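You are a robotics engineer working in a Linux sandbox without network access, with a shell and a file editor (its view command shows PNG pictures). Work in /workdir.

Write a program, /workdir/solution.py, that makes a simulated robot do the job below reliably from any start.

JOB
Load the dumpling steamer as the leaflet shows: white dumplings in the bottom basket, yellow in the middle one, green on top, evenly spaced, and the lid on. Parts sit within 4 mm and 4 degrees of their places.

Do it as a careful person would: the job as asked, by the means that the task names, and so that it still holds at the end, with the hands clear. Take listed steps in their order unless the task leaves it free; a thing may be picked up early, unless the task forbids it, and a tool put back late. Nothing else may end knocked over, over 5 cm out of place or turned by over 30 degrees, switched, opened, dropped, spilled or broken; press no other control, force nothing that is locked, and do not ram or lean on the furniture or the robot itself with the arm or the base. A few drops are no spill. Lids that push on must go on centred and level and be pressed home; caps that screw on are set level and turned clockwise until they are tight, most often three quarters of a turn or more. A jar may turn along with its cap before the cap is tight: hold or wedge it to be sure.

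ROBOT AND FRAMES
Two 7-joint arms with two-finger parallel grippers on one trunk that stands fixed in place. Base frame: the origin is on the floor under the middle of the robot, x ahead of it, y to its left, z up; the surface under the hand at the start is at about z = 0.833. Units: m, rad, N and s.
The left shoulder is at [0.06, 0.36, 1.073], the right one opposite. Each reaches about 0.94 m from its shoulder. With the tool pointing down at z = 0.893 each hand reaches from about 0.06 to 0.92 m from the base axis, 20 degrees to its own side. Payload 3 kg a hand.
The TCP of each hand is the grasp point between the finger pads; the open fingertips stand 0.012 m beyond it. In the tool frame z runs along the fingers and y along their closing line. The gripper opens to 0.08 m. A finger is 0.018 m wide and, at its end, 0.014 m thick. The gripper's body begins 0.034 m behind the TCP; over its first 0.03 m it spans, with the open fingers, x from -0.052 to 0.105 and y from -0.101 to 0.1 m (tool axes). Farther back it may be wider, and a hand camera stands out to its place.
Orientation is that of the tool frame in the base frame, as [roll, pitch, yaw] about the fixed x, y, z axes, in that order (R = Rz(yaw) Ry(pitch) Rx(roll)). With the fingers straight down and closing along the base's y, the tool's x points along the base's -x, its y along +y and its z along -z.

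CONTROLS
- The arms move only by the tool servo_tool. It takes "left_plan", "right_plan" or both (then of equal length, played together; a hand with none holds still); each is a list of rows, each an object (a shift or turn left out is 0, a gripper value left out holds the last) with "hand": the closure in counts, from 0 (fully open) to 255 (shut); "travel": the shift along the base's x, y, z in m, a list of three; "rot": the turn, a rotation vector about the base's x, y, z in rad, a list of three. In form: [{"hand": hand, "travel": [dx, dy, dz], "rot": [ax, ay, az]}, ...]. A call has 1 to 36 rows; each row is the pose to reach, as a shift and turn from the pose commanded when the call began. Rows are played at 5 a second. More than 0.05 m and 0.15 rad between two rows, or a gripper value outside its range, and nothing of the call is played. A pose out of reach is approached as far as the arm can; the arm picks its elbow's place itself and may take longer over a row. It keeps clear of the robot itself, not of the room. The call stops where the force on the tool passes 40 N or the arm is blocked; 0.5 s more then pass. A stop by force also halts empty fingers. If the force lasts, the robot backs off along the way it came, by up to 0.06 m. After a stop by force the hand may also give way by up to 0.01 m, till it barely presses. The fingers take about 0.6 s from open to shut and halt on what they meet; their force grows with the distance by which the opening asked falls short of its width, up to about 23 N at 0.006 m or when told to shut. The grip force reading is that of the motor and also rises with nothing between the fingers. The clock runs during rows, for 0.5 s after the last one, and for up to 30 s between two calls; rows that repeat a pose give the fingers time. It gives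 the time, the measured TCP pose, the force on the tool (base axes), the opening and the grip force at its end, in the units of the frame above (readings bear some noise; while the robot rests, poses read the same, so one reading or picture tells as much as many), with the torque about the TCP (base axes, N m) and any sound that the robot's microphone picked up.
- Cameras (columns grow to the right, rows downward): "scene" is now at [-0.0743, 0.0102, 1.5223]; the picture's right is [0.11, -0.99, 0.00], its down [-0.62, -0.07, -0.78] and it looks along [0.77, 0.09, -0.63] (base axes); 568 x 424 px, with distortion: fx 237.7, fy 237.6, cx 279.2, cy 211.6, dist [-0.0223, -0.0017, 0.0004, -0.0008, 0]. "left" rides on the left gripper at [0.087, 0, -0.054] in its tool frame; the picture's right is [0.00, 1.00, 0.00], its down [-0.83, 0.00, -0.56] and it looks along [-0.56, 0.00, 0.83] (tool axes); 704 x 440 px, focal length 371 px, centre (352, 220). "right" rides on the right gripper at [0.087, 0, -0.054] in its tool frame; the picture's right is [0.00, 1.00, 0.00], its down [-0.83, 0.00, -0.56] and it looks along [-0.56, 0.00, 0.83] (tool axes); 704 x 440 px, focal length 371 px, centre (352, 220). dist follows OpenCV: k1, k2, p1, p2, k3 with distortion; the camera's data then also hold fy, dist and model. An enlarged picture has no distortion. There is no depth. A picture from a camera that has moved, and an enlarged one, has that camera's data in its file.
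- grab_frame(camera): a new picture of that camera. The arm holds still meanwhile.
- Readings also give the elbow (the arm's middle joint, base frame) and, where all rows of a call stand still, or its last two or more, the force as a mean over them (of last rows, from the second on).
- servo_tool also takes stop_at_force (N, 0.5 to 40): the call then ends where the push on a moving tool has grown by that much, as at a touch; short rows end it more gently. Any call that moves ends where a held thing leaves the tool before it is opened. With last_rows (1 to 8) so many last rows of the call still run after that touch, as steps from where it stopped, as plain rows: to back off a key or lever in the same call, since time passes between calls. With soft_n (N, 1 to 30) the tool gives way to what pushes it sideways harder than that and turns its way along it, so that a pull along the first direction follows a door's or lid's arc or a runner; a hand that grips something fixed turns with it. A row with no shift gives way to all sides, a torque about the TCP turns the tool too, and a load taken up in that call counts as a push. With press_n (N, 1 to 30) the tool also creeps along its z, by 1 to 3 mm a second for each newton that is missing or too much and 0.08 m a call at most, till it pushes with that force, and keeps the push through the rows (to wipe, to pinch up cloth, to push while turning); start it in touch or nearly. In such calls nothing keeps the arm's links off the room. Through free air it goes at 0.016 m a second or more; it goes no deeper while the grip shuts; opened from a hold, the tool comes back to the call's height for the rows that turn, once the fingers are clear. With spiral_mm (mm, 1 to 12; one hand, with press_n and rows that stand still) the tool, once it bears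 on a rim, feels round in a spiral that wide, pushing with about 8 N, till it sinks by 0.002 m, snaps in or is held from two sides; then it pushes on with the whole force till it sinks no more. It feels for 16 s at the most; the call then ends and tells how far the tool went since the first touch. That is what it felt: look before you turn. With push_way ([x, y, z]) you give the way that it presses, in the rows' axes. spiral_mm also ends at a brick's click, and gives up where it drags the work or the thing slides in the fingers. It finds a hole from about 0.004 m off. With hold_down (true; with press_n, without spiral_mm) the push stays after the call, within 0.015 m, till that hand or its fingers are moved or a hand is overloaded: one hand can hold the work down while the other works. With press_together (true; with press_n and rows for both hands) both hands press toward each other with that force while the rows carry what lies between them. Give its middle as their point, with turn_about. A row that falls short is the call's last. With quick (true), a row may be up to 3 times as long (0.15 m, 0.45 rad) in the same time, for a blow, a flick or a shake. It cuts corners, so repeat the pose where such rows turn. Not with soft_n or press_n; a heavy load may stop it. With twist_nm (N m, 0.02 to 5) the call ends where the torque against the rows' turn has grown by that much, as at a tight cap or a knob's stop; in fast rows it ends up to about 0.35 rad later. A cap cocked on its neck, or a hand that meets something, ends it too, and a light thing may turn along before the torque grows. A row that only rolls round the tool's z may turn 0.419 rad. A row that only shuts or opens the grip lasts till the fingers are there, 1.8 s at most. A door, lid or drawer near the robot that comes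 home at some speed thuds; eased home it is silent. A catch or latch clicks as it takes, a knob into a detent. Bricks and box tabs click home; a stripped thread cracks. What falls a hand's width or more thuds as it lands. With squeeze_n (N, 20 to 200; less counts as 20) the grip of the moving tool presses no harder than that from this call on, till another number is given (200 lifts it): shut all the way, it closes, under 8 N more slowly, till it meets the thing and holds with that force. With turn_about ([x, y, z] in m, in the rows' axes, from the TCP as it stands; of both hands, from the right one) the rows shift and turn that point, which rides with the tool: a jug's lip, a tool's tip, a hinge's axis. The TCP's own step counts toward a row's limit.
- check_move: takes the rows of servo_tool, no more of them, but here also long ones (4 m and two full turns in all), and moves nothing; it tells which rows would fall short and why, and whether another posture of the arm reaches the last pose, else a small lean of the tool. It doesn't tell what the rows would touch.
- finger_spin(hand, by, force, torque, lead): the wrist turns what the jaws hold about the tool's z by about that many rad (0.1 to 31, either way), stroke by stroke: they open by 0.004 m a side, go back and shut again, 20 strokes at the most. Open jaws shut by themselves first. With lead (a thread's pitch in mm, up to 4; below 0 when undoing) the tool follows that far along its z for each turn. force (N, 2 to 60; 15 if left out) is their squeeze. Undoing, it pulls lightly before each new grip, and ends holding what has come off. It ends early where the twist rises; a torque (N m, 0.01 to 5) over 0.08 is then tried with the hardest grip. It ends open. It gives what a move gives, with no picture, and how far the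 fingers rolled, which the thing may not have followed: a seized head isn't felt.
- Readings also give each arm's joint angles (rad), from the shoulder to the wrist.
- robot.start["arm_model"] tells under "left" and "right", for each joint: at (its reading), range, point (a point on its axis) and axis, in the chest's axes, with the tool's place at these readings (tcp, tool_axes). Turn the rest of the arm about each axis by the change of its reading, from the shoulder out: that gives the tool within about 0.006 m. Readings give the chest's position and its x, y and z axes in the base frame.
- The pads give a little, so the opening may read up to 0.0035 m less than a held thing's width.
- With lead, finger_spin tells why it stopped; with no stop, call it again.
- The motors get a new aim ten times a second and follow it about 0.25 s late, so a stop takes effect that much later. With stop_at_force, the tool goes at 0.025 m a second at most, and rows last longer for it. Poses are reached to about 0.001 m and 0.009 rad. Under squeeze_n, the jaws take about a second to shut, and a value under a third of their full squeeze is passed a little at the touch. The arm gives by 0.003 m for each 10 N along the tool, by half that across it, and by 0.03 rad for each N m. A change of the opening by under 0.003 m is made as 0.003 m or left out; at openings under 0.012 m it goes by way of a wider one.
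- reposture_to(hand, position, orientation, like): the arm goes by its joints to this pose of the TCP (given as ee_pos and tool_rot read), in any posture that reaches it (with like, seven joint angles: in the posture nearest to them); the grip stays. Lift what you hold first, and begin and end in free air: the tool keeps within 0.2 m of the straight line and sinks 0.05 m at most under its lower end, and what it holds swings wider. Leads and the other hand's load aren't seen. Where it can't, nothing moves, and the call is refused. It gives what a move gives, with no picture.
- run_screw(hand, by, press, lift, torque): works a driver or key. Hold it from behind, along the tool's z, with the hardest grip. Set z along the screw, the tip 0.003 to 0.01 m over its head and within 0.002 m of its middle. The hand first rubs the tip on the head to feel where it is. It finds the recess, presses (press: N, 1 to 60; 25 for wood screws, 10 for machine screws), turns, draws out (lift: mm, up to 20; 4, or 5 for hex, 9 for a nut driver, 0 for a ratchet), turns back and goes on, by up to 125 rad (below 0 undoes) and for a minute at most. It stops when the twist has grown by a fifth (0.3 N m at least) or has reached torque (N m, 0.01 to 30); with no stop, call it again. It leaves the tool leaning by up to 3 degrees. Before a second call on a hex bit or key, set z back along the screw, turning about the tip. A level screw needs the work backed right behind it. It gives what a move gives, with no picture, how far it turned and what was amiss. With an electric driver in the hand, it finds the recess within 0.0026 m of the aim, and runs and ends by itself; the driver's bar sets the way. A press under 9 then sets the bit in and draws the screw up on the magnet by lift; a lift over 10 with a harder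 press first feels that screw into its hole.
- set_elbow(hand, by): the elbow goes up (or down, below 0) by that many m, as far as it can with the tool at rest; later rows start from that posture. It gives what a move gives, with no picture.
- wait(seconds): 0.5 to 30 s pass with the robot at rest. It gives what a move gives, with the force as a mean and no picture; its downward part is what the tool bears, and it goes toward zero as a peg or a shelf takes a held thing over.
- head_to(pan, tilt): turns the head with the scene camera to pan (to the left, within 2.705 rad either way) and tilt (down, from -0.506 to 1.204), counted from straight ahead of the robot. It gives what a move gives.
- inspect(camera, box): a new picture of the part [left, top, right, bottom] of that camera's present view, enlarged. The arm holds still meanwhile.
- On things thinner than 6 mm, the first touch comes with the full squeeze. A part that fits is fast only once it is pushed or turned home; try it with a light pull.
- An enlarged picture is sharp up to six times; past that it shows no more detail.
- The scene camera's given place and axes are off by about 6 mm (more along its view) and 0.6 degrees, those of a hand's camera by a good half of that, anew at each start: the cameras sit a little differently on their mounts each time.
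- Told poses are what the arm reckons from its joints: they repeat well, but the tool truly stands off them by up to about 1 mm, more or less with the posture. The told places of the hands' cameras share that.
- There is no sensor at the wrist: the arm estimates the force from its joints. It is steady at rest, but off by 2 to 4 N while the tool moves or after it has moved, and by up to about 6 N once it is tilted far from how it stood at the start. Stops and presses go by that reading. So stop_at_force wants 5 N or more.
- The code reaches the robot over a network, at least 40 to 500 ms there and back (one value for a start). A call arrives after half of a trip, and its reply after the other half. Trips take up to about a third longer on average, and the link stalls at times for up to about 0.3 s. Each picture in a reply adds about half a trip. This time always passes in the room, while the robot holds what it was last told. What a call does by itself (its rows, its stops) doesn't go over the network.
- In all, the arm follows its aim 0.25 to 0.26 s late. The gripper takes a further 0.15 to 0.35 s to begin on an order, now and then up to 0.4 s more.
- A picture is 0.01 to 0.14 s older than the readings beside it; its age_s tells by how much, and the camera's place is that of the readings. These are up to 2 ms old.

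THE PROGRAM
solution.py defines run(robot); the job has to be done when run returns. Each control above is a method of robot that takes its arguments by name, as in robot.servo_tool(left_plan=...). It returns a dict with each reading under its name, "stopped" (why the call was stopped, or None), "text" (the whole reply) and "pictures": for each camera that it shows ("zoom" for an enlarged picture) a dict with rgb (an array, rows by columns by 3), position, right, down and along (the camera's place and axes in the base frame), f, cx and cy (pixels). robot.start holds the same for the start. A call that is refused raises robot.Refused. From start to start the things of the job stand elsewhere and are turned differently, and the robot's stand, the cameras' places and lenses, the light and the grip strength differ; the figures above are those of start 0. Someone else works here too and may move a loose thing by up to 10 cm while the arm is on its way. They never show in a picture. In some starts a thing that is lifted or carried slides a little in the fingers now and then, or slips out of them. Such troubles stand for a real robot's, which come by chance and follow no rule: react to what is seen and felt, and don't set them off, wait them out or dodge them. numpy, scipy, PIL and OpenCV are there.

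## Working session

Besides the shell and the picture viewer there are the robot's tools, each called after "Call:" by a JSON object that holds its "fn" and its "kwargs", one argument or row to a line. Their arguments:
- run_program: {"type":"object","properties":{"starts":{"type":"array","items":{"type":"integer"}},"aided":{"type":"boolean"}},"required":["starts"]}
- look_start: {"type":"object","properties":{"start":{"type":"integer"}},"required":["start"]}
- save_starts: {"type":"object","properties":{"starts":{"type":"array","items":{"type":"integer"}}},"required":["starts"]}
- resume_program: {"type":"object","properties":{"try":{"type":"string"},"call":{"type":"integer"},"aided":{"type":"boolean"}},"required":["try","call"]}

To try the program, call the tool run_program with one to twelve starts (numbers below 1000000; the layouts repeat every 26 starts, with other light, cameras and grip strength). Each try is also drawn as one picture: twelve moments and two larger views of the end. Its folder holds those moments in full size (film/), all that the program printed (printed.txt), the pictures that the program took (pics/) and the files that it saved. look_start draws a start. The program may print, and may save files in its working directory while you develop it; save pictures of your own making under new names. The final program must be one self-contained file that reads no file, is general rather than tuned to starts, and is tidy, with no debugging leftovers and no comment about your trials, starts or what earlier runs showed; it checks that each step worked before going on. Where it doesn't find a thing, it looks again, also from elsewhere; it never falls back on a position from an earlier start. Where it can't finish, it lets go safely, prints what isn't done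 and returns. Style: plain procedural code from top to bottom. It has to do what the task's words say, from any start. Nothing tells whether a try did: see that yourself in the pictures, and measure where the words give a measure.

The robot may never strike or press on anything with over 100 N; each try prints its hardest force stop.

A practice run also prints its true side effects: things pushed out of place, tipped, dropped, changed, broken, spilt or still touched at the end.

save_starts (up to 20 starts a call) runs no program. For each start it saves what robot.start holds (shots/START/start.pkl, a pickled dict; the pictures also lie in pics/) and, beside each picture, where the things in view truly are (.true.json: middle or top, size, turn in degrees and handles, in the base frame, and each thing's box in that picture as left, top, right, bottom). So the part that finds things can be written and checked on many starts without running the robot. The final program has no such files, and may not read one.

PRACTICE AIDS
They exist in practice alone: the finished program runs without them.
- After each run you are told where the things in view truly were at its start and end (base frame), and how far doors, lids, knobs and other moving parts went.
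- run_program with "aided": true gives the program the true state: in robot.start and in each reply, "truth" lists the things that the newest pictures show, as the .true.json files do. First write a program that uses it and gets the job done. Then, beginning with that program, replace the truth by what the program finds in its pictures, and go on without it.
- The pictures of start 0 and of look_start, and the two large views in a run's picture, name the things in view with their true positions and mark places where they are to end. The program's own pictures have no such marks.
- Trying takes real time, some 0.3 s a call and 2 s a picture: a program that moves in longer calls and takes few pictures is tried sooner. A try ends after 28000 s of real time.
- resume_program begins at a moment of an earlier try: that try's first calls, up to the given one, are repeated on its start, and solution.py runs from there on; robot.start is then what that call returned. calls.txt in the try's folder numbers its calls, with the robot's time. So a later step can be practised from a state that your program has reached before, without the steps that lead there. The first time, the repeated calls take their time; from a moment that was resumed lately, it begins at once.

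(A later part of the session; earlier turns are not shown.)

View /workdir/runs/002_start1/pics/000_scene.png

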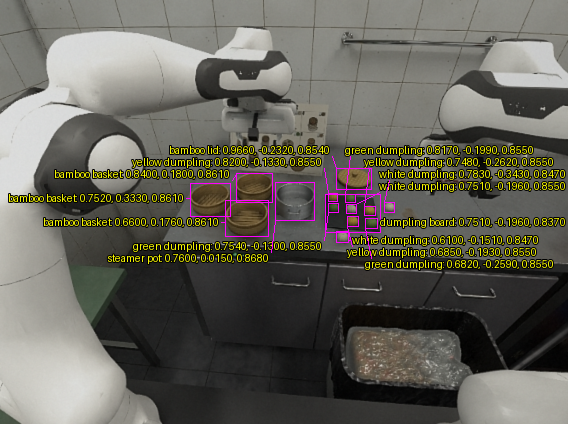

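```bash
cd /workdir && mkdir -p scratch && cat > scratch/sheet.py <<'E'
import pickle, json, numpy as np
from PIL import Image, ImageDraw
ims=[]
for s in range(26):
    d=pickle.load(open(f'shots/{s}/start.pkl','rb'))
    im=Image.fromarray(d['pictures']['scene']['rgb']).crop((140,80,440,290)).resize((450,315),Image.LANCZOS)
    ImageDraw.Draw(im).text((3,3),str(s),fill=(255,0,0))
    ims.append(im)
    t={}
    for c in ('scene','left','right'):
        for th in json.load(open(f'shots/{s}/pics/000_{c}.true.json'))['things']:
            t[(th['name'],tuple(th['centre']))]=th
    print('==',s,'L',d['left_ee_pos'],'R',d['right_ee_pos'],d['head pan, tilt'], d['pictures']['scene']['position'], d['pictures']['left']['f'], d['pictures']['right']['f'], d['pictures']['scene']['f'])
    for (n,c),th in sorted(t.items()):
        if 'dumpling' in n and 'board' not in n: continue
        print('  ',n,c,th['size'],th['yaw'],th['foot_top_z'])
    print('   dumplings',[(n[0],c) for (n,c),th in sorted(t.items()) if 'dumpling' in n and 'board' not in n], set(tuple(th['size']) for (n,c),th in t.items() if 'dumpling' in n and 'board' not in n))
for k in range(0,26,12):
    S=Image.new('RGB',(1800,945))
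    for i,im in enumerate(ims[k:k+12]): S.paste(im,((i%4)*450,(i//4)*315))
    S.save(f'scratch/sheet{k}.png')
E
python3 scratch/sheet.py
```

```text
== 0 L [0.5465, 0.1746, 1.1364] R [0.5549, -0.2664, 1.1245] [0.113, 0.679] [-0.0743  0.0102  1.5223] 370.6 370.6 237.7
   bamboo basket (0.665, 0.23, 0.861) [0.144, 0.144, 0.056] -90.0 [0.833, 0.889]
   bamboo basket (0.743, 0.385, 0.861) [0.144, 0.144, 0.056] -22.0 [0.833, 0.889]
   bamboo basket (0.84, 0.23, 0.861) [0.144, 0.144, 0.056] -55.0 [0.833, 0.889]
   bamboo lid (0.912, -0.176, 0.854) [0.145, 0.145, 0.043] 155.0 [0.833, 0.876]
   dumpling board (0.666, -0.122, 0.837) [0.19, 0.19, 0.008] -90.0 [0.833, 0.841]
   steamer pot (0.76, 0.065, 0.868) [0.189, 0.144, 0.07] 0.0 [0.833, 0.903]
   dumplings [('g', (0.6, -0.188, 0.855)), ('g', (0.666, -0.056, 0.855)), ('g', (0.732, -0.122, 0.855)), ('w', (0.625, 0.011, 0.847)), ('w', (0.666, -0.122, 0.855)), ('w', (0.732, -0.188, 0.855)), ('y', (0.6, -0.122, 0.855)), ('y', (0.666, -0.188, 0.855)), ('y', (0.732, -0.056, 0.855))] {(0.037, 0.037, 0.028)}
== 1 L [0.6782, 0.1223, 1.1425] R [0.452, -0.3311, 1.1589] [0.086, 0.705] [-0.0752  0.0076  1.5198] 370.6 370.6 278.8
   bamboo basket (0.66, 0.176, 0.861) [0.144, 0.144, 0.056] -89.0 [0.833, 0.889]
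   bamboo basket (0.752, 0.333, 0.861) [0.144, 0.144, 0.056] -20.0 [0.833, 0.889]
   bamboo basket (0.84, 0.18, 0.861) [0.144, 0.144, 0.056] -55.0 [0.833, 0.889]
   bamboo lid (0.966, -0.232, 0.854) [0.145, 0.145, 0.043] -71.0 [0.833, 0.876]
   dumpling board (0.751, -0.196, 0.837) [0.19, 0.19, 0.008] -93.0 [0.833, 0.841]
   steamer pot (0.76, 0.015, 0.868) [0.189, 0.144, 0.07] 0.0 [0.833, 0.903]
   dumplings [('g', (0.682, -0.259, 0.855)), ('g', (0.754, -0.13, 0.855)), ('g', (0.817, -0.199, 0.855)), ('w', (0.61, -0.151, 0.847)), ('w', (0.751, -0.196, 0.855)), ('w', (0.783, -0.343, 0.847)), ('y', (0.685, -0.193, 0.855)), ('y', (0.748, -0.262, 0.855)), ('y', (0.82, -0.133, 0.855))] {(0.037, 0.037, 0.028)}
== 2 L [0.3319, 0.0489, 1.1258] R [0.5136, -0.2885, 1.1923] [0.058, 0.684] [-0.0741  0.0052  1.5217] 370.6 370.6 296.5
   bamboo basket (0.665, 0.18, 0.861) [0.144, 0.144, 0.056] -90.0 [0.833, 0.889]
   bamboo basket (0.752, 0.333, 0.861) [0.144, 0.144, 0.056] -20.0 [0.833, 0.889]
   bamboo basket (0.84, 0.18, 0.861) [0.144, 0.144, 0.056] -55.0 [0.833, 0.889]
   bamboo lid (0.937, -0.3, 0.854) [0.145, 0.145, 0.043] 52.0 [0.833, 0.876]
   dumpling board (0.679, -0.187, 0.837) [0.19, 0.19, 0.008] -91.0 [0.833, 0.841]
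   dumplings [('g', (0.611, -0.252, 0.855)), ('g', (0.68, -0.121, 0.855)), ('g', (0.745, -0.189, 0.855)), ('w', (0.614, -0.12, 0.855)), ('w', (0.679, -0.187, 0.855)), ('w', (0.743, -0.255, 0.855)), ('y', (0.613, -0.186, 0.855)), ('y', (0.677, -0.253, 0.855)), ('y', (0.746, -0.123, 0.855))] {(0.037, 0.037, 0.028)}
== 3 L [0.6184, 0.2629, 1.1011] R [0.5423, -0.2258, 1.1389] [0.045, 0.583] [-0.0703  0.0043  1.5311] 370.6 370.6 299.7
   bamboo basket (0.665, 0.33, 0.861) [0.144, 0.144, 0.056] -90.0 [0.833, 0.889]
   bamboo basket (0.758, 0.484, 0.861) [0.144, 0.144, 0.056] -21.0 [0.833, 0.889]
   bamboo basket (0.84, 0.33, 0.861) [0.144, 0.144, 0.056] -55.0 [0.833, 0.889]
   bamboo lid (0.949, -0.155, 0.854) [0.145, 0.145, 0.043] -62.0 [0.833, 0.876]
   dumpling board (0.686, -0.061, 0.837) [0.19, 0.19, 0.008] -96.0 [0.833, 0.841]
   steamer pot (0.76, 0.165, 0.868) [0.189, 0.144, 0.07] 0.0 [0.833, 0.903]
   dumplings [('g', (0.613, -0.119, 0.855)), ('g', (0.694, 0.005, 0.855)), ('g', (0.752, -0.068, 0.855)), ('w', (0.628, 0.012, 0.855)), ('w', (0.686, -0.061, 0.855)), ('w', (0.78, -0.191, 0.847)), ('y', (0.621, -0.053, 0.855)), ('y', (0.679, -0.126, 0.855)), ('y', (0.759, -0.002, 0.855))] {(0.037, 0.037, 0.028)}
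== 4 L [0.6434, 0.2454, 1.1827] R [0.5242, -0.1791, 1.1863] [0.18, 0.712] [-0.0765  0.016   1.5194] 370.6 370.6 300.9
   bamboo basket (0.665, 0.33, 0.861) [0.144, 0.144, 0.056] -90.0 [0.833, 0.889]
   bamboo basket (0.781, 0.483, 0.861) [0.144, 0.144, 0.056] -16.0 [0.833, 0.889]
   bamboo basket (0.862, 0.335, 0.861) [0.144, 0.144, 0.056] -69.0 [0.833, 0.889]
   bamboo lid (0.884, -0.061, 0.854) [0.145, 0.145, 0.043] -89.0 [0.833, 0.876]
   dumpling board (0.701, -0.048, 0.837) [0.19, 0.19, 0.008] -90.0 [0.833, 0.841]
   steamer pot (0.76, 0.165, 0.868) [0.189, 0.144, 0.07] 0.0 [0.833, 0.903]
   dumplings [('g', (0.635, -0.115, 0.855)), ('g', (0.7, 0.018, 0.855)), ('g', (0.767, -0.048, 0.855)), ('w', (0.596, 0.034, 0.852)), ('w', (0.701, -0.048, 0.855)), ('w', (0.767, -0.114, 0.855)), ('y', (0.624, -0.045, 0.855)), ('y', (0.701, -0.114, 0.855)), ('y', (0.766, 0.018, 0.855))] {(0.037, 0.037, 0.028)}
== 5 L [0.5412, 0.2879, 1.1948] R [0.6524, -0.249, 1.1479] [0.072, 0.714] [-0.0754  0.0064  1.5191] 370.6 370.6 302.6
   bamboo basket (0.665, 0.33, 0.861) [0.144, 0.144, 0.056] -90.0 [0.833, 0.889]
   bamboo basket (0.801, 0.49, 0.861) [0.144, 0.144, 0.056] -20.0 [0.833, 0.889]
   bamboo basket (0.84, 0.33, 0.861) [0.144, 0.144, 0.056] -55.0 [0.833, 0.889]
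   bamboo lid (0.905, -0.101, 0.854) [0.145, 0.145, 0.043] -69.0 [0.833, 0.876]
   dumpling board (0.686, -0.048, 0.837) [0.19, 0.19, 0.008] -83.0 [0.833, 0.841]
   steamer pot (0.76, 0.165, 0.868) [0.189, 0.144, 0.07] 0.0 [0.833, 0.903]
   dumplings [('g', (0.629, -0.121, 0.855)), ('g', (0.678, 0.018, 0.855)), ('g', (0.752, -0.04, 0.855)), ('w', (0.612, 0.01, 0.855)), ('w', (0.686, -0.048, 0.855)), ('w', (0.76, -0.105, 0.855)), ('y', (0.62, -0.056, 0.855)), ('y', (0.694, -0.113, 0.855)), ('y', (0.744, 0.026, 0.855))] {(0.037, 0.037, 0.028)}
== 6 L [0.3329, 0.0375, 1.1574] R [0.5073, -0.3271, 1.1161] [-0.016, 0.688] [-7.4100e-02 -1.3000e-03  1.5214e+00] 370.6 370.6 312.4
   bamboo basket (0.665, 0.13, 0.861) [0.144, 0.144, 0.056] -90.0 [0.833, 0.889]
   bamboo basket (0.759, 0.282, 0.861) [0.144, 0.144, 0.056] -18.0 [0.833, 0.889]
   bamboo basket (0.867, 0.13, 0.861) [0.144, 0.144, 0.056] -59.0 [0.833, 0.889]
   bamboo lid (0.977, -0.294, 0.854) [0.145, 0.145, 0.043] -89.0 [0.833, 0.876]
   dumpling board (0.738, -0.244, 0.837) [0.19, 0.19, 0.008] -93.0 [0.833, 0.841]
   dumplings [('g', (0.669, -0.306, 0.855)), ('g', (0.742, -0.178, 0.855)), ('g', (0.804, -0.247, 0.855)), ('w', (0.676, -0.174, 0.855)), ('w', (0.738, -0.244, 0.855)), ('w', (0.816, -0.33, 0.855)), ('y', (0.673, -0.24, 0.855)), ('y', (0.735, -0.31, 0.855)), ('y', (0.808, -0.181, 0.855))] {(0.037, 0.037, 0.028)}
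== 7 L [0.6446, 0.1565, 1.096] R [0.42, -0.3028, 1.1109] [0.127, 0.471] [-0.068   0.0123  1.5417] 370.6 370.6 240.9
   bamboo basket (0.665, 0.18, 0.861) [0.144, 0.144, 0.056] -90.0 [0.833, 0.889]
   bamboo basket (0.752, 0.333, 0.861) [0.144, 0.144, 0.056] -20.0 [0.833, 0.889]
   bamboo basket (0.84, 0.18, 0.861) [0.144, 0.144, 0.056] -55.0 [0.833, 0.889]
   bamboo lid (0.907, -0.246, 0.854) [0.145, 0.145, 0.043] -104.0 [0.833, 0.876]
   dumpling board (0.677, -0.201, 0.837) [0.19, 0.19, 0.008] -90.0 [0.833, 0.841]
   steamer pot (0.76, 0.015, 0.868) [0.189, 0.144, 0.07] 0.0 [0.833, 0.903]
   dumplings [('g', (0.611, -0.267, 0.855)), ('g', (0.677, -0.135, 0.855)), ('g', (0.743, -0.2, 0.855)), ('w', (0.611, -0.135, 0.855)), ('w', (0.677, -0.201, 0.855)), ('w', (0.763, -0.291, 0.855)), ('y', (0.611, -0.201, 0.855)), ('y', (0.677, -0.267, 0.855)), ('y', (0.743, -0.134, 0.855))] {(0.037, 0.037, 0.028)}
== 8 L [0.6108, 0.0996, 1.1412] R [0.5511, -0.3418, 1.1387] [0.093, 0.483] [-0.0679  0.0089  1.5405] 370.6 370.6 259.5
   bamboo basket (0.665, 0.18, 0.861) [0.144, 0.144, 0.056] -90.0 [0.833, 0.889]
   bamboo basket (0.752, 0.333, 0.861) [0.144, 0.144, 0.056] -20.0 [0.833, 0.889]
   bamboo basket (0.84, 0.18, 0.861) [0.144, 0.144, 0.056] -55.0 [0.833, 0.889]
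   bamboo lid (0.903, -0.223, 0.854) [0.145, 0.145, 0.043] -78.0 [0.833, 0.876]
   dumpling board (0.688, -0.237, 0.837) [0.19, 0.19, 0.008] -99.0 [0.833, 0.841]
   steamer pot (0.76, 0.015, 0.868) [0.189, 0.144, 0.07] 0.0 [0.833, 0.903]
   dumplings [('g', (0.613, -0.292, 0.855)), ('g', (0.698, -0.172, 0.855)), ('g', (0.753, -0.247, 0.855)), ('w', (0.632, -0.162, 0.855)), ('w', (0.688, -0.237, 0.855)), ('w', (0.743, -0.312, 0.855)), ('y', (0.622, -0.227, 0.855)), ('y', (0.678, -0.302, 0.855)), ('y', (0.763, -0.182, 0.855))] {(0.037, 0.037, 0.028)}
== 9 L [0.5107, 0.1193, 1.1545] R [0.5011, -0.3228, 1.1331] [0.091, 0.703] [-0.0751  0.0081  1.5201] 370.6 370.6 266.7
   bamboo basket (0.651, 0.253, 0.861) [0.144, 0.144, 0.056] -94.0 [0.833, 0.889]
   bamboo basket (0.742, 0.423, 0.861) [0.144, 0.144, 0.056] -2.0 [0.833, 0.889]
   bamboo basket (0.872, 0.236, 0.861) [0.144, 0.144, 0.056] -9.0 [0.833, 0.889]
   bamboo lid (0.898, -0.257, 0.854) [0.145, 0.145, 0.043] 13.0 [0.833, 0.876]
   dumpling board (0.683, -0.146, 0.837) [0.19, 0.19, 0.008] -101.0 [0.833, 0.841]
   steamer pot (0.76, 0.065, 0.868) [0.189, 0.144, 0.07] 0.0 [0.833, 0.903]
   dumplings [('g', (0.606, -0.198, 0.855)), ('g', (0.696, -0.081, 0.855)), ('g', (0.748, -0.158, 0.855)), ('w', (0.631, -0.068, 0.855)), ('w', (0.683, -0.146, 0.855)), ('w', (0.735, -0.223, 0.855)), ('y', (0.618, -0.133, 0.855)), ('y', (0.67, -0.21, 0.855)), ('y', (0.761, -0.093, 0.855))] {(0.037, 0.037, 0.028)}
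== 10 L [0.6309, 0.1367, 1.1683] R [0.5832, -0.3504, 1.1277] [0.105, 0.695] [-0.0748  0.0094  1.5209] 370.6 370.6 301.8
   bamboo basket (0.665, 0.23, 0.861) [0.144, 0.144, 0.056] -90.0 [0.833, 0.889]
   bamboo basket (0.755, 0.386, 0.861) [0.144, 0.144, 0.056] -22.0 [0.833, 0.889]
   bamboo basket (0.84, 0.23, 0.861) [0.144, 0.144, 0.056] -55.0 [0.833, 0.889]
   bamboo lid (0.889, -0.151, 0.854) [0.145, 0.145, 0.043] -105.0 [0.833, 0.876]
   dumpling board (0.675, -0.134, 0.837) [0.19, 0.19, 0.008] -95.0 [0.833, 0.841]
   steamer pot (0.76, 0.065, 0.868) [0.189, 0.144, 0.07] 0.0 [0.833, 0.903]
   dumplings [('g', (0.603, -0.194, 0.855)), ('g', (0.681, -0.068, 0.855)), ('g', (0.741, -0.14, 0.855)), ('w', (0.615, -0.062, 0.855)), ('w', (0.675, -0.134, 0.855)), ('w', (0.735, -0.206, 0.855)), ('y', (0.609, -0.128, 0.855)), ('y', (0.669, -0.2, 0.855)), ('y', (0.747, -0.074, 0.855))] {(0.037, 0.037, 0.028)}
== 11 L [0.5491, 0.1171, 1.1825] R [0.4181, -0.3167, 1.126] [-0.038, 0.691] [-0.0743 -0.0034  1.5211] 370.6 370.6 275.0
   bamboo basket (0.665, 0.13, 0.861) [0.144, 0.144, 0.056] -90.0 [0.833, 0.889]
   bamboo basket (0.789, 0.281, 0.861) [0.144, 0.144, 0.056] -15.0 [0.833, 0.889]
   bamboo basket (0.84, 0.13, 0.861) [0.144, 0.144, 0.056] -55.0 [0.833, 0.889]
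   bamboo lid (0.899, -0.266, 0.854) [0.145, 0.145, 0.043] 123.0 [0.833, 0.876]
   dumpling board (0.676, -0.263, 0.837) [0.19, 0.19, 0.008] -94.0 [0.833, 0.841]
   steamer pot (0.76, -0.035, 0.868) [0.189, 0.144, 0.07] 0.0 [0.833, 0.903]
   dumplings [('g', (0.605, -0.324, 0.855)), ('g', (0.681, -0.198, 0.855)), ('g', (0.742, -0.268, 0.855)), ('w', (0.615, -0.193, 0.855)), ('w', (0.676, -0.263, 0.855)), ('w', (0.759, -0.377, 0.851)), ('y', (0.61, -0.259, 0.855)), ('y', (0.671, -0.329, 0.855)), ('y', (0.746, -0.202, 0.855))] {(0.037, 0.037, 0.028)}
== 12 L [0.6449, 0.152, 1.1487] R [0.608, -0.3313, 1.1514] [0.084, 0.7] [-0.0749  0.0075  1.5204] 370.6 370.6 248.2
   bamboo basket (0.665, 0.23, 0.861) [0.144, 0.144, 0.056] -90.0 [0.833, 0.889]
   bamboo basket (0.732, 0.388, 0.861) [0.144, 0.144, 0.056] -21.0 [0.833, 0.889]
   bamboo basket (0.84, 0.23, 0.861) [0.144, 0.144, 0.056] -55.0 [0.833, 0.889]
   bamboo lid (0.897, -0.153, 0.854) [0.145, 0.145, 0.043] -15.0 [0.833, 0.876]
   dumpling board (0.678, -0.147, 0.837) [0.19, 0.19, 0.008] -87.0 [0.833, 0.841]
   steamer pot (0.76, 0.065, 0.868) [0.189, 0.144, 0.07] 0.0 [0.833, 0.903]
   dumplings [('g', (0.615, -0.216, 0.855)), ('g', (0.675, -0.081, 0.855)), ('g', (0.744, -0.144, 0.855)), ('w', (0.591, -0.071, 0.855)), ('w', (0.678, -0.147, 0.855)), ('w', (0.747, -0.21, 0.855)), ('y', (0.612, -0.15, 0.855)), ('y', (0.681, -0.213, 0.855)), ('y', (0.741, -0.078, 0.855))] {(0.037, 0.037, 0.028)}
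== 13 L [0.6041, 0.1308, 1.1076] R [0.5038, -0.4226, 1.1993] [0.216, 0.545] [-0.0713  0.0203  1.5347] 370.6 370.6 252.1
   bamboo basket (0.665, 0.18, 0.861) [0.144, 0.144, 0.056] -90.0 [0.833, 0.889]
   bamboo basket (0.744, 0.337, 0.861) [0.144, 0.144, 0.056] -21.0 [0.833, 0.889]
   bamboo basket (0.84, 0.18, 0.861) [0.144, 0.144, 0.056] -55.0 [0.833, 0.889]
   bamboo lid (0.946, -0.252, 0.854) [0.145, 0.145, 0.043] -176.0 [0.833, 0.876]
   steamer pot (0.76, 0.015, 0.868) [0.189, 0.144, 0.07] 0.0 [0.833, 0.903]
   dumplings [('g', (0.633, -0.279, 0.855)), ('g', (0.752, -0.192, 0.855)), ('g', (0.781, -0.28, 0.855)), ('w', (0.693, -0.162, 0.855)), ('w', (0.722, -0.25, 0.855)), ('w', (0.751, -0.339, 0.855)), ('y', (0.66, -0.209, 0.855)), ('y', (0.692, -0.309, 0.855)), ('y', (0.81, -0.211, 0.855))] {(0.037, 0.037, 0.028)}
== 14 L [0.579, 0.1255, 1.1528] R [0.4508, -0.3153, 1.1354] [0.056, 0.693] [-0.0744  0.0051  1.5211] 370.6 370.6 279.3
   bamboo basket (0.665, 0.23, 0.861) [0.144, 0.144, 0.056] -90.0 [0.833, 0.889]
   bamboo basket (0.752, 0.383, 0.861) [0.144, 0.144, 0.056] -20.0 [0.833, 0.889]
   bamboo basket (0.84, 0.23, 0.861) [0.144, 0.144, 0.056] -55.0 [0.833, 0.889]
   bamboo lid (0.964, -0.213, 0.854) [0.145, 0.145, 0.043] 129.0 [0.833, 0.876]
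   dumpling board (0.686, -0.142, 0.837) [0.19, 0.19, 0.008] -95.0 [0.833, 0.841]
   steamer pot (0.76, 0.065, 0.868) [0.189, 0.144, 0.07] 0.0 [0.833, 0.903]
   dumplings [('g', (0.615, -0.203, 0.855)), ('g', (0.691, -0.077, 0.855)), ('g', (0.751, -0.148, 0.855)), ('w', (0.585, -0.045, 0.851)), ('w', (0.686, -0.142, 0.855)), ('w', (0.775, -0.295, 0.847)), ('y', (0.62, -0.137, 0.855)), ('y', (0.68, -0.208, 0.855)), ('y', (0.757, -0.082, 0.855))] {(0.037, 0.037, 0.028)}
== 15 L [0.5069, 0.1354, 1.1477] R [0.4625, -0.2346, 1.1631] [0.099, 0.691] [-0.0746  0.009   1.5212] 370.6 370.6 276.7
   bamboo basket (0.665, 0.23, 0.861) [0.144, 0.144, 0.056] -90.0 [0.833, 0.889]
   bamboo basket (0.766, 0.386, 0.861) [0.144, 0.144, 0.056] -20.0 [0.833, 0.889]
   bamboo basket (0.84, 0.23, 0.861) [0.144, 0.144, 0.056] -55.0 [0.833, 0.889]
   bamboo lid (0.893, -0.203, 0.854) [0.145, 0.145, 0.043] 105.0 [0.833, 0.876]
   dumpling board (0.683, -0.124, 0.837) [0.19, 0.19, 0.008] -89.0 [0.833, 0.841]
   steamer pot (0.76, 0.065, 0.868) [0.189, 0.144, 0.07] 0.0 [0.833, 0.903]
   dumplings [('g', (0.618, -0.191, 0.855)), ('g', (0.683, -0.058, 0.855)), ('g', (0.749, -0.123, 0.855)), ('w', (0.617, -0.059, 0.855)), ('w', (0.683, -0.124, 0.855)), ('w', (0.75, -0.189, 0.855)), ('y', (0.617, -0.125, 0.855)), ('y', (0.684, -0.19, 0.855)), ('y', (0.749, -0.057, 0.855))] {(0.037, 0.037, 0.028)}
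== 16 L [0.5275, 0.1799, 1.1314] R [0.5079, -0.2034, 1.1747] [0.063, 0.682] [-0.074   0.0057  1.5219] 370.6 370.6 263.4
   bamboo basket (0.665, 0.28, 0.861) [0.144, 0.144, 0.056] -90.0 [0.833, 0.889]
   bamboo basket (0.782, 0.437, 0.861) [0.144, 0.144, 0.056] -22.0 [0.833, 0.889]
   bamboo basket (0.84, 0.28, 0.861) [0.144, 0.144, 0.056] -55.0 [0.833, 0.889]
   bamboo lid (0.922, -0.151, 0.854) [0.145, 0.145, 0.043] -159.0 [0.833, 0.876]
   dumpling board (0.698, -0.099, 0.837) [0.19, 0.19, 0.008] -97.0 [0.833, 0.841]
   steamer pot (0.76, 0.115, 0.868) [0.189, 0.144, 0.07] 0.0 [0.833, 0.903]
   dumplings [('g', (0.625, -0.156, 0.855)), ('g', (0.706, -0.033, 0.855)), ('g', (0.764, -0.107, 0.855)), ('w', (0.641, -0.025, 0.855)), ('w', (0.698, -0.099, 0.855)), ('w', (0.772, -0.213, 0.852)), ('y', (0.633, -0.091, 0.855)), ('y', (0.69, -0.164, 0.855)), ('y', (0.772, -0.041, 0.855))] {(0.037, 0.037, 0.028)}
== 17 L [0.646, 0.1353, 1.1746] R [0.4451, -0.313, 1.1936] [0.061, 0.714] [-0.0754  0.0054  1.5191] 370.6 370.6 235.7
   bamboo basket (0.665, 0.18, 0.861) [0.144, 0.144, 0.056] -90.0 [0.833, 0.889]
   bamboo basket (0.752, 0.333, 0.861) [0.144, 0.144, 0.056] -20.0 [0.833, 0.889]
   bamboo basket (0.859, 0.183, 0.861) [0.144, 0.144, 0.056] -72.0 [0.833, 0.889]
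   bamboo lid (0.871, -0.169, 0.854) [0.145, 0.145, 0.043] -82.0 [0.833, 0.876]
   dumpling board (0.673, -0.237, 0.837) [0.19, 0.19, 0.008] -92.0 [0.833, 0.841]
   steamer pot (0.76, 0.015, 0.868) [0.189, 0.144, 0.07] 0.0 [0.833, 0.903]
   dumplings [('g', (0.604, -0.301, 0.855)), ('g', (0.675, -0.171, 0.855)), ('g', (0.739, -0.24, 0.855)), ('w', (0.59, -0.156, 0.855)), ('w', (0.673, -0.237, 0.855)), ('w', (0.756, -0.35, 0.851)), ('y', (0.598, -0.245, 0.855)), ('y', (0.67, -0.303, 0.855)), ('y', (0.741, -0.174, 0.855))] {(0.037, 0.037, 0.028)}
== 18 L [0.5034, 0.1682, 1.1854] R [0.5146, -0.25, 1.0976] [0.056, 0.698] [-0.0746  0.0051  1.5207] 370.6 370.6 264.8
   bamboo basket (0.665, 0.23, 0.861) [0.144, 0.144, 0.056] -90.0 [0.833, 0.889]
   bamboo basket (0.752, 0.383, 0.861) [0.144, 0.144, 0.056] -20.0 [0.833, 0.889]
   bamboo basket (0.84, 0.23, 0.861) [0.144, 0.144, 0.056] -55.0 [0.833, 0.889]
   bamboo lid (0.95, -0.195, 0.854) [0.145, 0.145, 0.043] -98.0 [0.833, 0.876]
   dumpling board (0.701, -0.14, 0.837) [0.19, 0.19, 0.008] -91.0 [0.833, 0.841]
   steamer pot (0.76, 0.065, 0.868) [0.189, 0.144, 0.07] 0.0 [0.833, 0.903]
   dumplings [('g', (0.635, -0.205, 0.855)), ('g', (0.702, -0.074, 0.855)), ('g', (0.767, -0.141, 0.855)), ('w', (0.636, -0.073, 0.855)), ('w', (0.701, -0.14, 0.855)), ('w', (0.785, -0.288, 0.847)), ('y', (0.635, -0.139, 0.855)), ('y', (0.701, -0.206, 0.855)), ('y', (0.768, -0.075, 0.855))] {(0.037, 0.037, 0.028)}
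== 19 L [0.5009, 0.1431, 1.108] R [0.5738, -0.2989, 1.1359] [0.098, 0.696] [-0.0749  0.0088  1.5207] 370.6 370.6 281.2
   bamboo basket (0.715, 0.28, 0.861) [0.144, 0.144, 0.056] -90.0 [0.833, 0.889]
   bamboo basket (0.804, 0.434, 0.861) [0.144, 0.144, 0.056] -17.0 [0.833, 0.889]
   bamboo basket (0.89, 0.28, 0.861) [0.144, 0.144, 0.056] -55.0 [0.833, 0.889]
   bamboo lid (0.946, -0.127, 0.854) [0.145, 0.145, 0.043] -86.0 [0.833, 0.876]
   dumpling board (0.733, -0.146, 0.837) [0.19, 0.19, 0.008] -91.0 [0.833, 0.841]
   steamer pot (0.81, 0.115, 0.868) [0.189, 0.144, 0.07] 0.0 [0.833, 0.903]
   dumplings [('g', (0.666, -0.211, 0.855)), ('g', (0.734, -0.08, 0.855)), ('g', (0.799, -0.147, 0.855)), ('w', (0.63, -0.057, 0.852)), ('w', (0.733, -0.146, 0.855)), ('w', (0.798, -0.213, 0.855)), ('y', (0.667, -0.145, 0.855)), ('y', (0.732, -0.212, 0.855)), ('y', (0.8, -0.081, 0.855))] {(0.037, 0.037, 0.028)}
== 20 L [0.6185, 0.2332, 1.1442] R [0.4486, -0.256, 1.1747] [0.077, 0.487] [-0.0679  0.0074  1.5402] 370.6 370.6 251.1
   bamboo basket (0.665, 0.23, 0.861) [0.144, 0.144, 0.056] -90.0 [0.833, 0.889]
   bamboo basket (0.725, 0.392, 0.861) [0.144, 0.144, 0.056] -20.0 [0.833, 0.889]
   bamboo basket (0.84, 0.23, 0.861) [0.144, 0.144, 0.056] -55.0 [0.833, 0.889]
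   bamboo lid (0.918, -0.224, 0.854) [0.145, 0.145, 0.043] 10.0 [0.833, 0.876]
   dumpling board (0.691, -0.162, 0.837) [0.19, 0.19, 0.008] -78.0 [0.833, 0.841]
   steamer pot (0.76, 0.065, 0.868) [0.189, 0.144, 0.07] 0.0 [0.833, 0.903]
   dumplings [('g', (0.64, -0.24, 0.855)), ('g', (0.677, -0.097, 0.855)), ('g', (0.755, -0.148, 0.855)), ('w', (0.612, -0.111, 0.855)), ('w', (0.691, -0.162, 0.855)), ('w', (0.769, -0.212, 0.855)), ('y', (0.626, -0.176, 0.855)), ('y', (0.705, -0.226, 0.855)), ('y', (0.741, -0.083, 0.855))] {(0.037, 0.037, 0.028)}
== 21 L [0.6385, 0.1732, 1.1203] R [0.5165, -0.2318, 1.1947] [0.134, 0.686] [-0.0748  0.012   1.5216] 370.6 370.6 256.9
   bamboo basket (0.665, 0.23, 0.861) [0.144, 0.144, 0.056] -90.0 [0.833, 0.889]
   bamboo basket (0.759, 0.391, 0.861) [0.144, 0.144, 0.056] -20.0 [0.833, 0.889]
   bamboo basket (0.84, 0.23, 0.861) [0.144, 0.144, 0.056] -55.0 [0.833, 0.889]
   bamboo lid (0.952, -0.136, 0.854) [0.145, 0.145, 0.043] 94.0 [0.833, 0.876]
   dumpling board (0.676, -0.135, 0.837) [0.19, 0.19, 0.008] -94.0 [0.833, 0.841]
   steamer pot (0.76, 0.065, 0.868) [0.189, 0.144, 0.07] 0.0 [0.833, 0.903]
   dumplings [('g', (0.606, -0.196, 0.855)), ('g', (0.681, -0.069, 0.855)), ('g', (0.742, -0.14, 0.855)), ('w', (0.606, -0.061, 0.855)), ('w', (0.676, -0.135, 0.855)), ('w', (0.738, -0.205, 0.855)), ('y', (0.611, -0.131, 0.855)), ('y', (0.672, -0.201, 0.855)), ('y', (0.747, -0.074, 0.855))] {(0.037, 0.037, 0.028)}
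== 22 L [0.6106, 0.1925, 1.0987] R [0.5109, -0.3575, 1.1646] [0.108, 0.724] [-0.0762  0.0096  1.5181] 370.6 370.6 246.0
   bamboo basket (0.665, 0.23, 0.861) [0.144, 0.144, 0.056] -90.0 [0.833, 0.889]
   bamboo basket (0.777, 0.376, 0.861) [0.144, 0.144, 0.056] -11.0 [0.833, 0.889]
   bamboo basket (0.84, 0.23, 0.861) [0.144, 0.144, 0.056] -55.0 [0.833, 0.889]
   bamboo lid (0.889, -0.179, 0.854) [0.145, 0.145, 0.043] 171.0 [0.833, 0.876]
   dumpling board (0.684, -0.186, 0.837) [0.19, 0.19, 0.008] -97.0 [0.833, 0.841]
   steamer pot (0.76, 0.065, 0.868) [0.189, 0.144, 0.07] 0.0 [0.833, 0.903]
   dumplings [('g', (0.61, -0.243, 0.855)), ('g', (0.692, -0.121, 0.855)), ('g', (0.749, -0.195, 0.855)), ('w', (0.589, -0.085, 0.851)), ('w', (0.684, -0.186, 0.855)), ('w', (0.741, -0.26, 0.855)), ('y', (0.618, -0.178, 0.855)), ('y', (0.675, -0.252, 0.855)), ('y', (0.758, -0.129, 0.855))] {(0.037, 0.037, 0.028)}
== 23 L [0.5951, 0.1141, 1.151] R [0.5841, -0.3802, 1.1207] [0.112, 0.707] [-0.0754  0.0099  1.5198] 370.6 370.6 244.2
   bamboo basket (0.665, 0.23, 0.861) [0.144, 0.144, 0.056] -90.0 [0.833, 0.889]
   bamboo basket (0.741, 0.385, 0.861) [0.144, 0.144, 0.056] -21.0 [0.833, 0.889]
   bamboo basket (0.84, 0.23, 0.861) [0.144, 0.144, 0.056] -55.0 [0.833, 0.889]
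   bamboo lid (0.898, -0.183, 0.854) [0.145, 0.145, 0.043] -6.0 [0.833, 0.876]
   dumpling board (0.679, -0.138, 0.837) [0.19, 0.19, 0.008] -98.0 [0.833, 0.841]
   steamer pot (0.76, 0.065, 0.868) [0.189, 0.144, 0.07] 0.0 [0.833, 0.903]
   dumplings [('g', (0.604, -0.195, 0.855)), ('g', (0.687, -0.073, 0.855)), ('g', (0.744, -0.147, 0.855)), ('w', (0.622, -0.064, 0.855)), ('w', (0.679, -0.138, 0.855)), ('w', (0.735, -0.213, 0.855)), ('y', (0.613, -0.13, 0.855)), ('y', (0.67, -0.204, 0.855)), ('y', (0.753, -0.082, 0.855))] {(0.037, 0.037, 0.028)}
== 24 L [0.629, 0.0364, 1.1709] R [0.4452, -0.3392, 1.174] [0.005, 0.705] [-7.4800e-02  5.0000e-04  1.5199e+00] 370.6 370.6 260.6
   bamboo basket (0.665, 0.13, 0.861) [0.144, 0.144, 0.056] -90.0 [0.833, 0.889]
   bamboo basket (0.749, 0.287, 0.861) [0.144, 0.144, 0.056] -20.0 [0.833, 0.889]
   bamboo basket (0.84, 0.13, 0.861) [0.144, 0.144, 0.056] -55.0 [0.833, 0.889]
   bamboo lid (0.94, -0.322, 0.854) [0.145, 0.145, 0.043] 0.0 [0.833, 0.876]
   dumpling board (0.69, -0.276, 0.837) [0.19, 0.19, 0.008] -96.0 [0.833, 0.841]
   steamer pot (0.76, -0.035, 0.868) [0.189, 0.144, 0.07] 0.0 [0.833, 0.903]
   dumplings [('g', (0.618, -0.335, 0.855)), ('g', (0.697, -0.211, 0.855)), ('g', (0.756, -0.283, 0.855)), ('w', (0.593, -0.178, 0.851)), ('w', (0.69, -0.276, 0.855)), ('w', (0.825, -0.351, 0.847)), ('y', (0.625, -0.269, 0.855)), ('y', (0.683, -0.342, 0.855)), ('y', (0.763, -0.217, 0.855))] {(0.037, 0.037, 0.028)}
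== 25 L [0.6391, 0.1121, 1.138] R [0.5591, -0.3342, 1.1124] [0.082, 0.705] [-0.0751  0.0074  1.5199] 370.6 370.6 257.0
   bamboo basket (0.665, 0.18, 0.861) [0.144, 0.144, 0.056] -90.0 [0.833, 0.889]
   bamboo basket (0.752, 0.333, 0.861) [0.144, 0.144, 0.056] -20.0 [0.833, 0.889]
   bamboo basket (0.84, 0.18, 0.861) [0.144, 0.144, 0.056] -55.0 [0.833, 0.889]
   bamboo lid (0.918, -0.286, 0.854) [0.145, 0.145, 0.043] 168.0 [0.833, 0.876]
   dumpling board (0.71, -0.23, 0.837) [0.19, 0.19, 0.008] -88.0 [0.833, 0.841]
   steamer pot (0.76, 0.015, 0.868) [0.189, 0.144, 0.07] 0.0 [0.833, 0.903]
   dumplings [('g', (0.648, -0.288, 0.855)), ('g', (0.708, -0.164, 0.855)), ('g', (0.776, -0.228, 0.855)), ('w', (0.642, -0.166, 0.855)), ('w', (0.71, -0.23, 0.855)), ('w', (0.778, -0.294, 0.855)), ('y', (0.644, -0.232, 0.855)), ('y', (0.712, -0.296, 0.855)), ('y', (0.774, -0.162, 0.855))] {(0.037, 0.037, 0.028)}
```

View /workdir/scratch/sheet0.png

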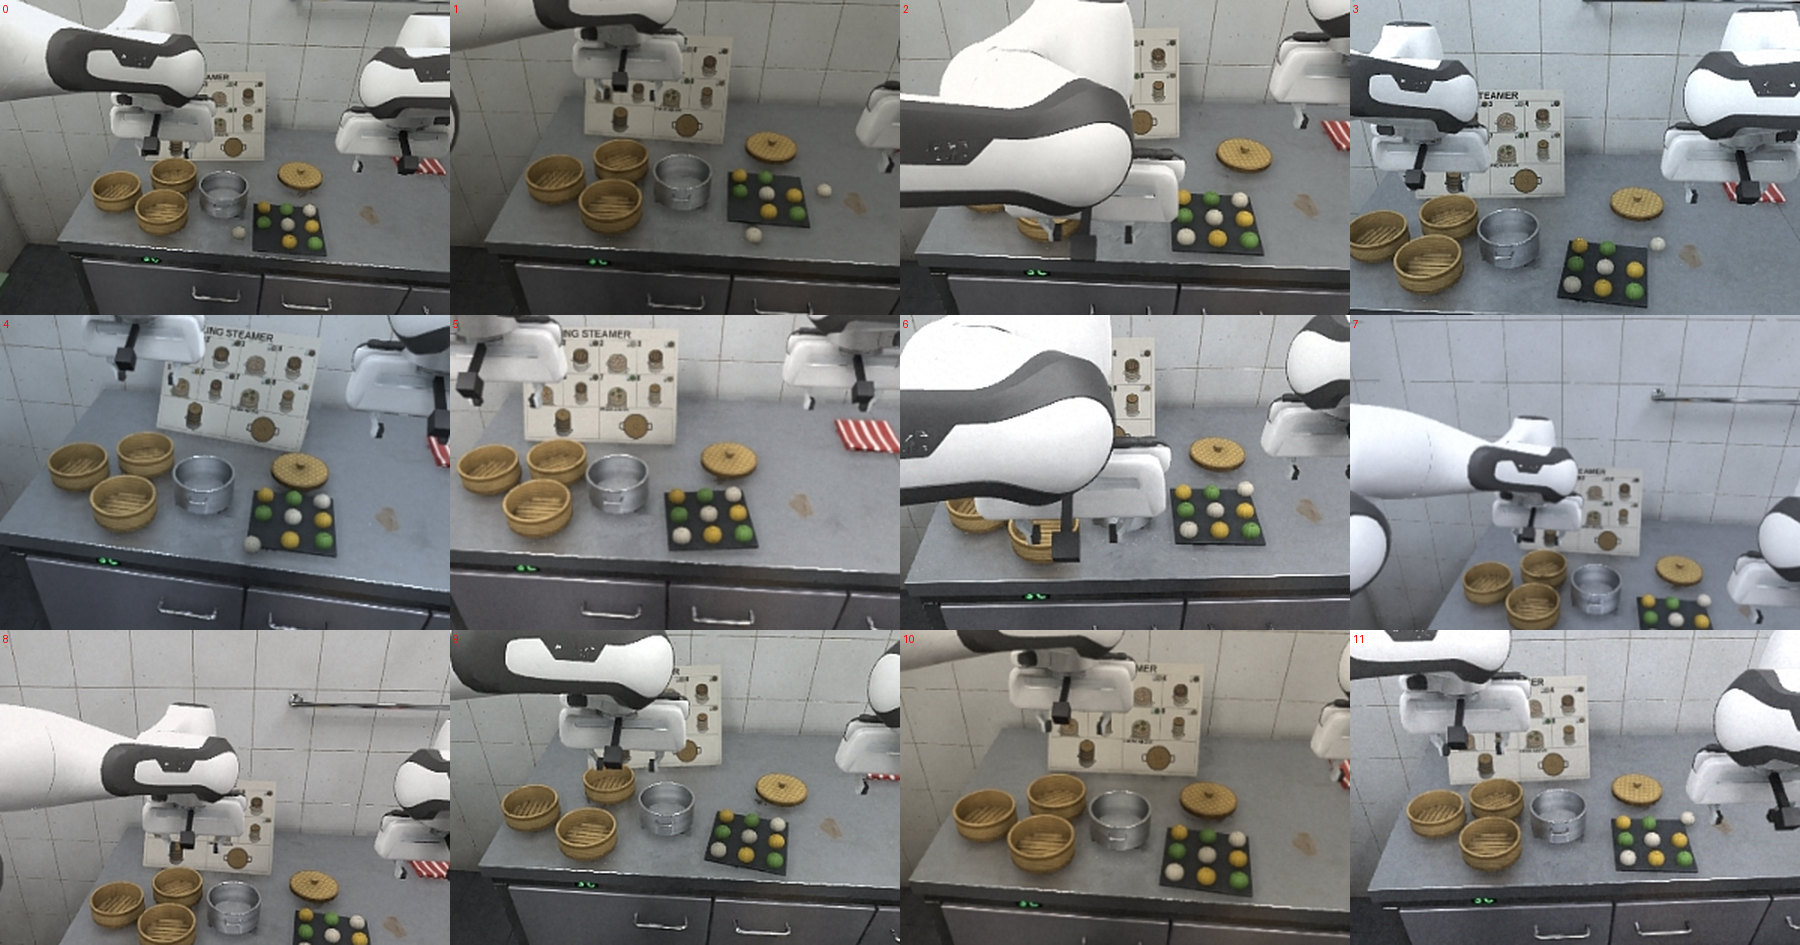

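View /workdir/scratch/sheet12.png

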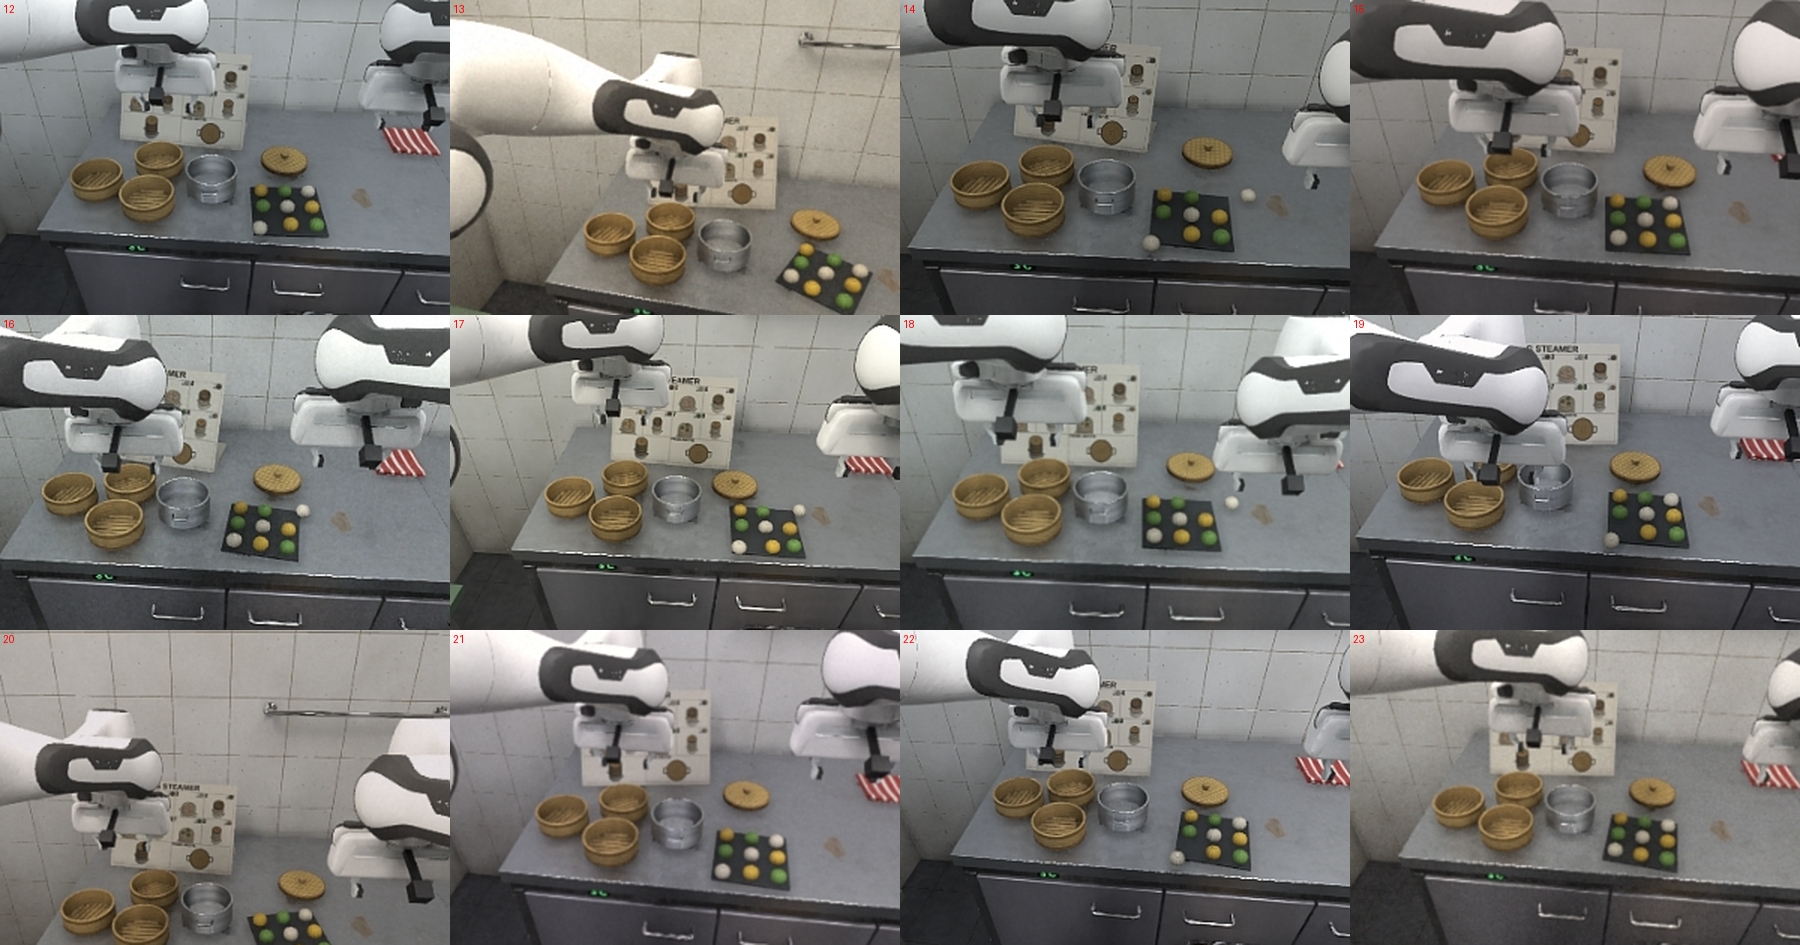

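```bash
cd /workdir && cat > scratch/base.py <<'E'
import numpy as np, json, pickle
from scipy.spatial.transform import Rotation as Rot
from PIL import Image
DOWN = np.diag([-1.0, 1.0, -1.0])
def pose(r, h):
    return np.array(r[h+'_ee_pos']), Rot.from_euler('xyz', r[h+'_tool_rot']).as_matrix()
def Rz(a): return Rot.from_euler('z', a).as_matrix()
def Ry(a): return Rot.from_euler('y', a).as_matrix()
def Rx(a): return Rot.from_euler('x', a).as_matrix()
class S: last=None
def go(robot, h, p, R, step=0.04, hand=None, **kw):
    p0, R0 = pose(S.last, h)
    d = np.array(p)-p0; rv = Rot.from_matrix(R@R0.T).as_rotvec()
    n = int(max(1, np.ceil(np.linalg.norm(d)/step), np.ceil(np.linalg.norm(rv)/0.13)))
    rows=[{'travel':(d*(i+1)/n).tolist(),'rot':(rv*(i+1)/n).tolist()} for i in range(n)]
    if hand is not None:
        for r in rows: r['hand']=hand
    r = robot.servo_tool(**{h+'_plan':rows}, **kw)
    S.last=r
    print(h, 'go', np.round(p,4), '->', r[h+'_ee_pos'], r[h+'_tool_rot'], r['stopped'], list(r.get('pictures',{}).keys()), r['time_s'])
    return r
E
cat scratch/base.py > solution.py; cat >> solution.py <<'E'
def run(robot):
    S.last=robot.start
    print([ (t['name'],t['centre']) for t in robot.start['truth']] if isinstance(robot.start['truth'],list) else robot.start['truth'])
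    r=go(robot,'left',[0.5,0.45,1.15],DOWN)
    print(r['text'])
    r=robot.grab_frame(camera='scene'); print(r['text'])
    r=robot.inspect(camera='scene',box=[235,115,335,190]); print(r['text'])
    r=go(robot,'left',[0.80,0.10,1.10],Ry(-0.45)@DOWN)
    r=robot.grab_frame(camera='left')
    r=robot.inspect(camera='left',box=[176,60,528,280]); print(r['text'])
    r=robot.inspect(camera='left',box=[176,160,528,380]); print(r['text'])
E
```

```text
(no output)
```

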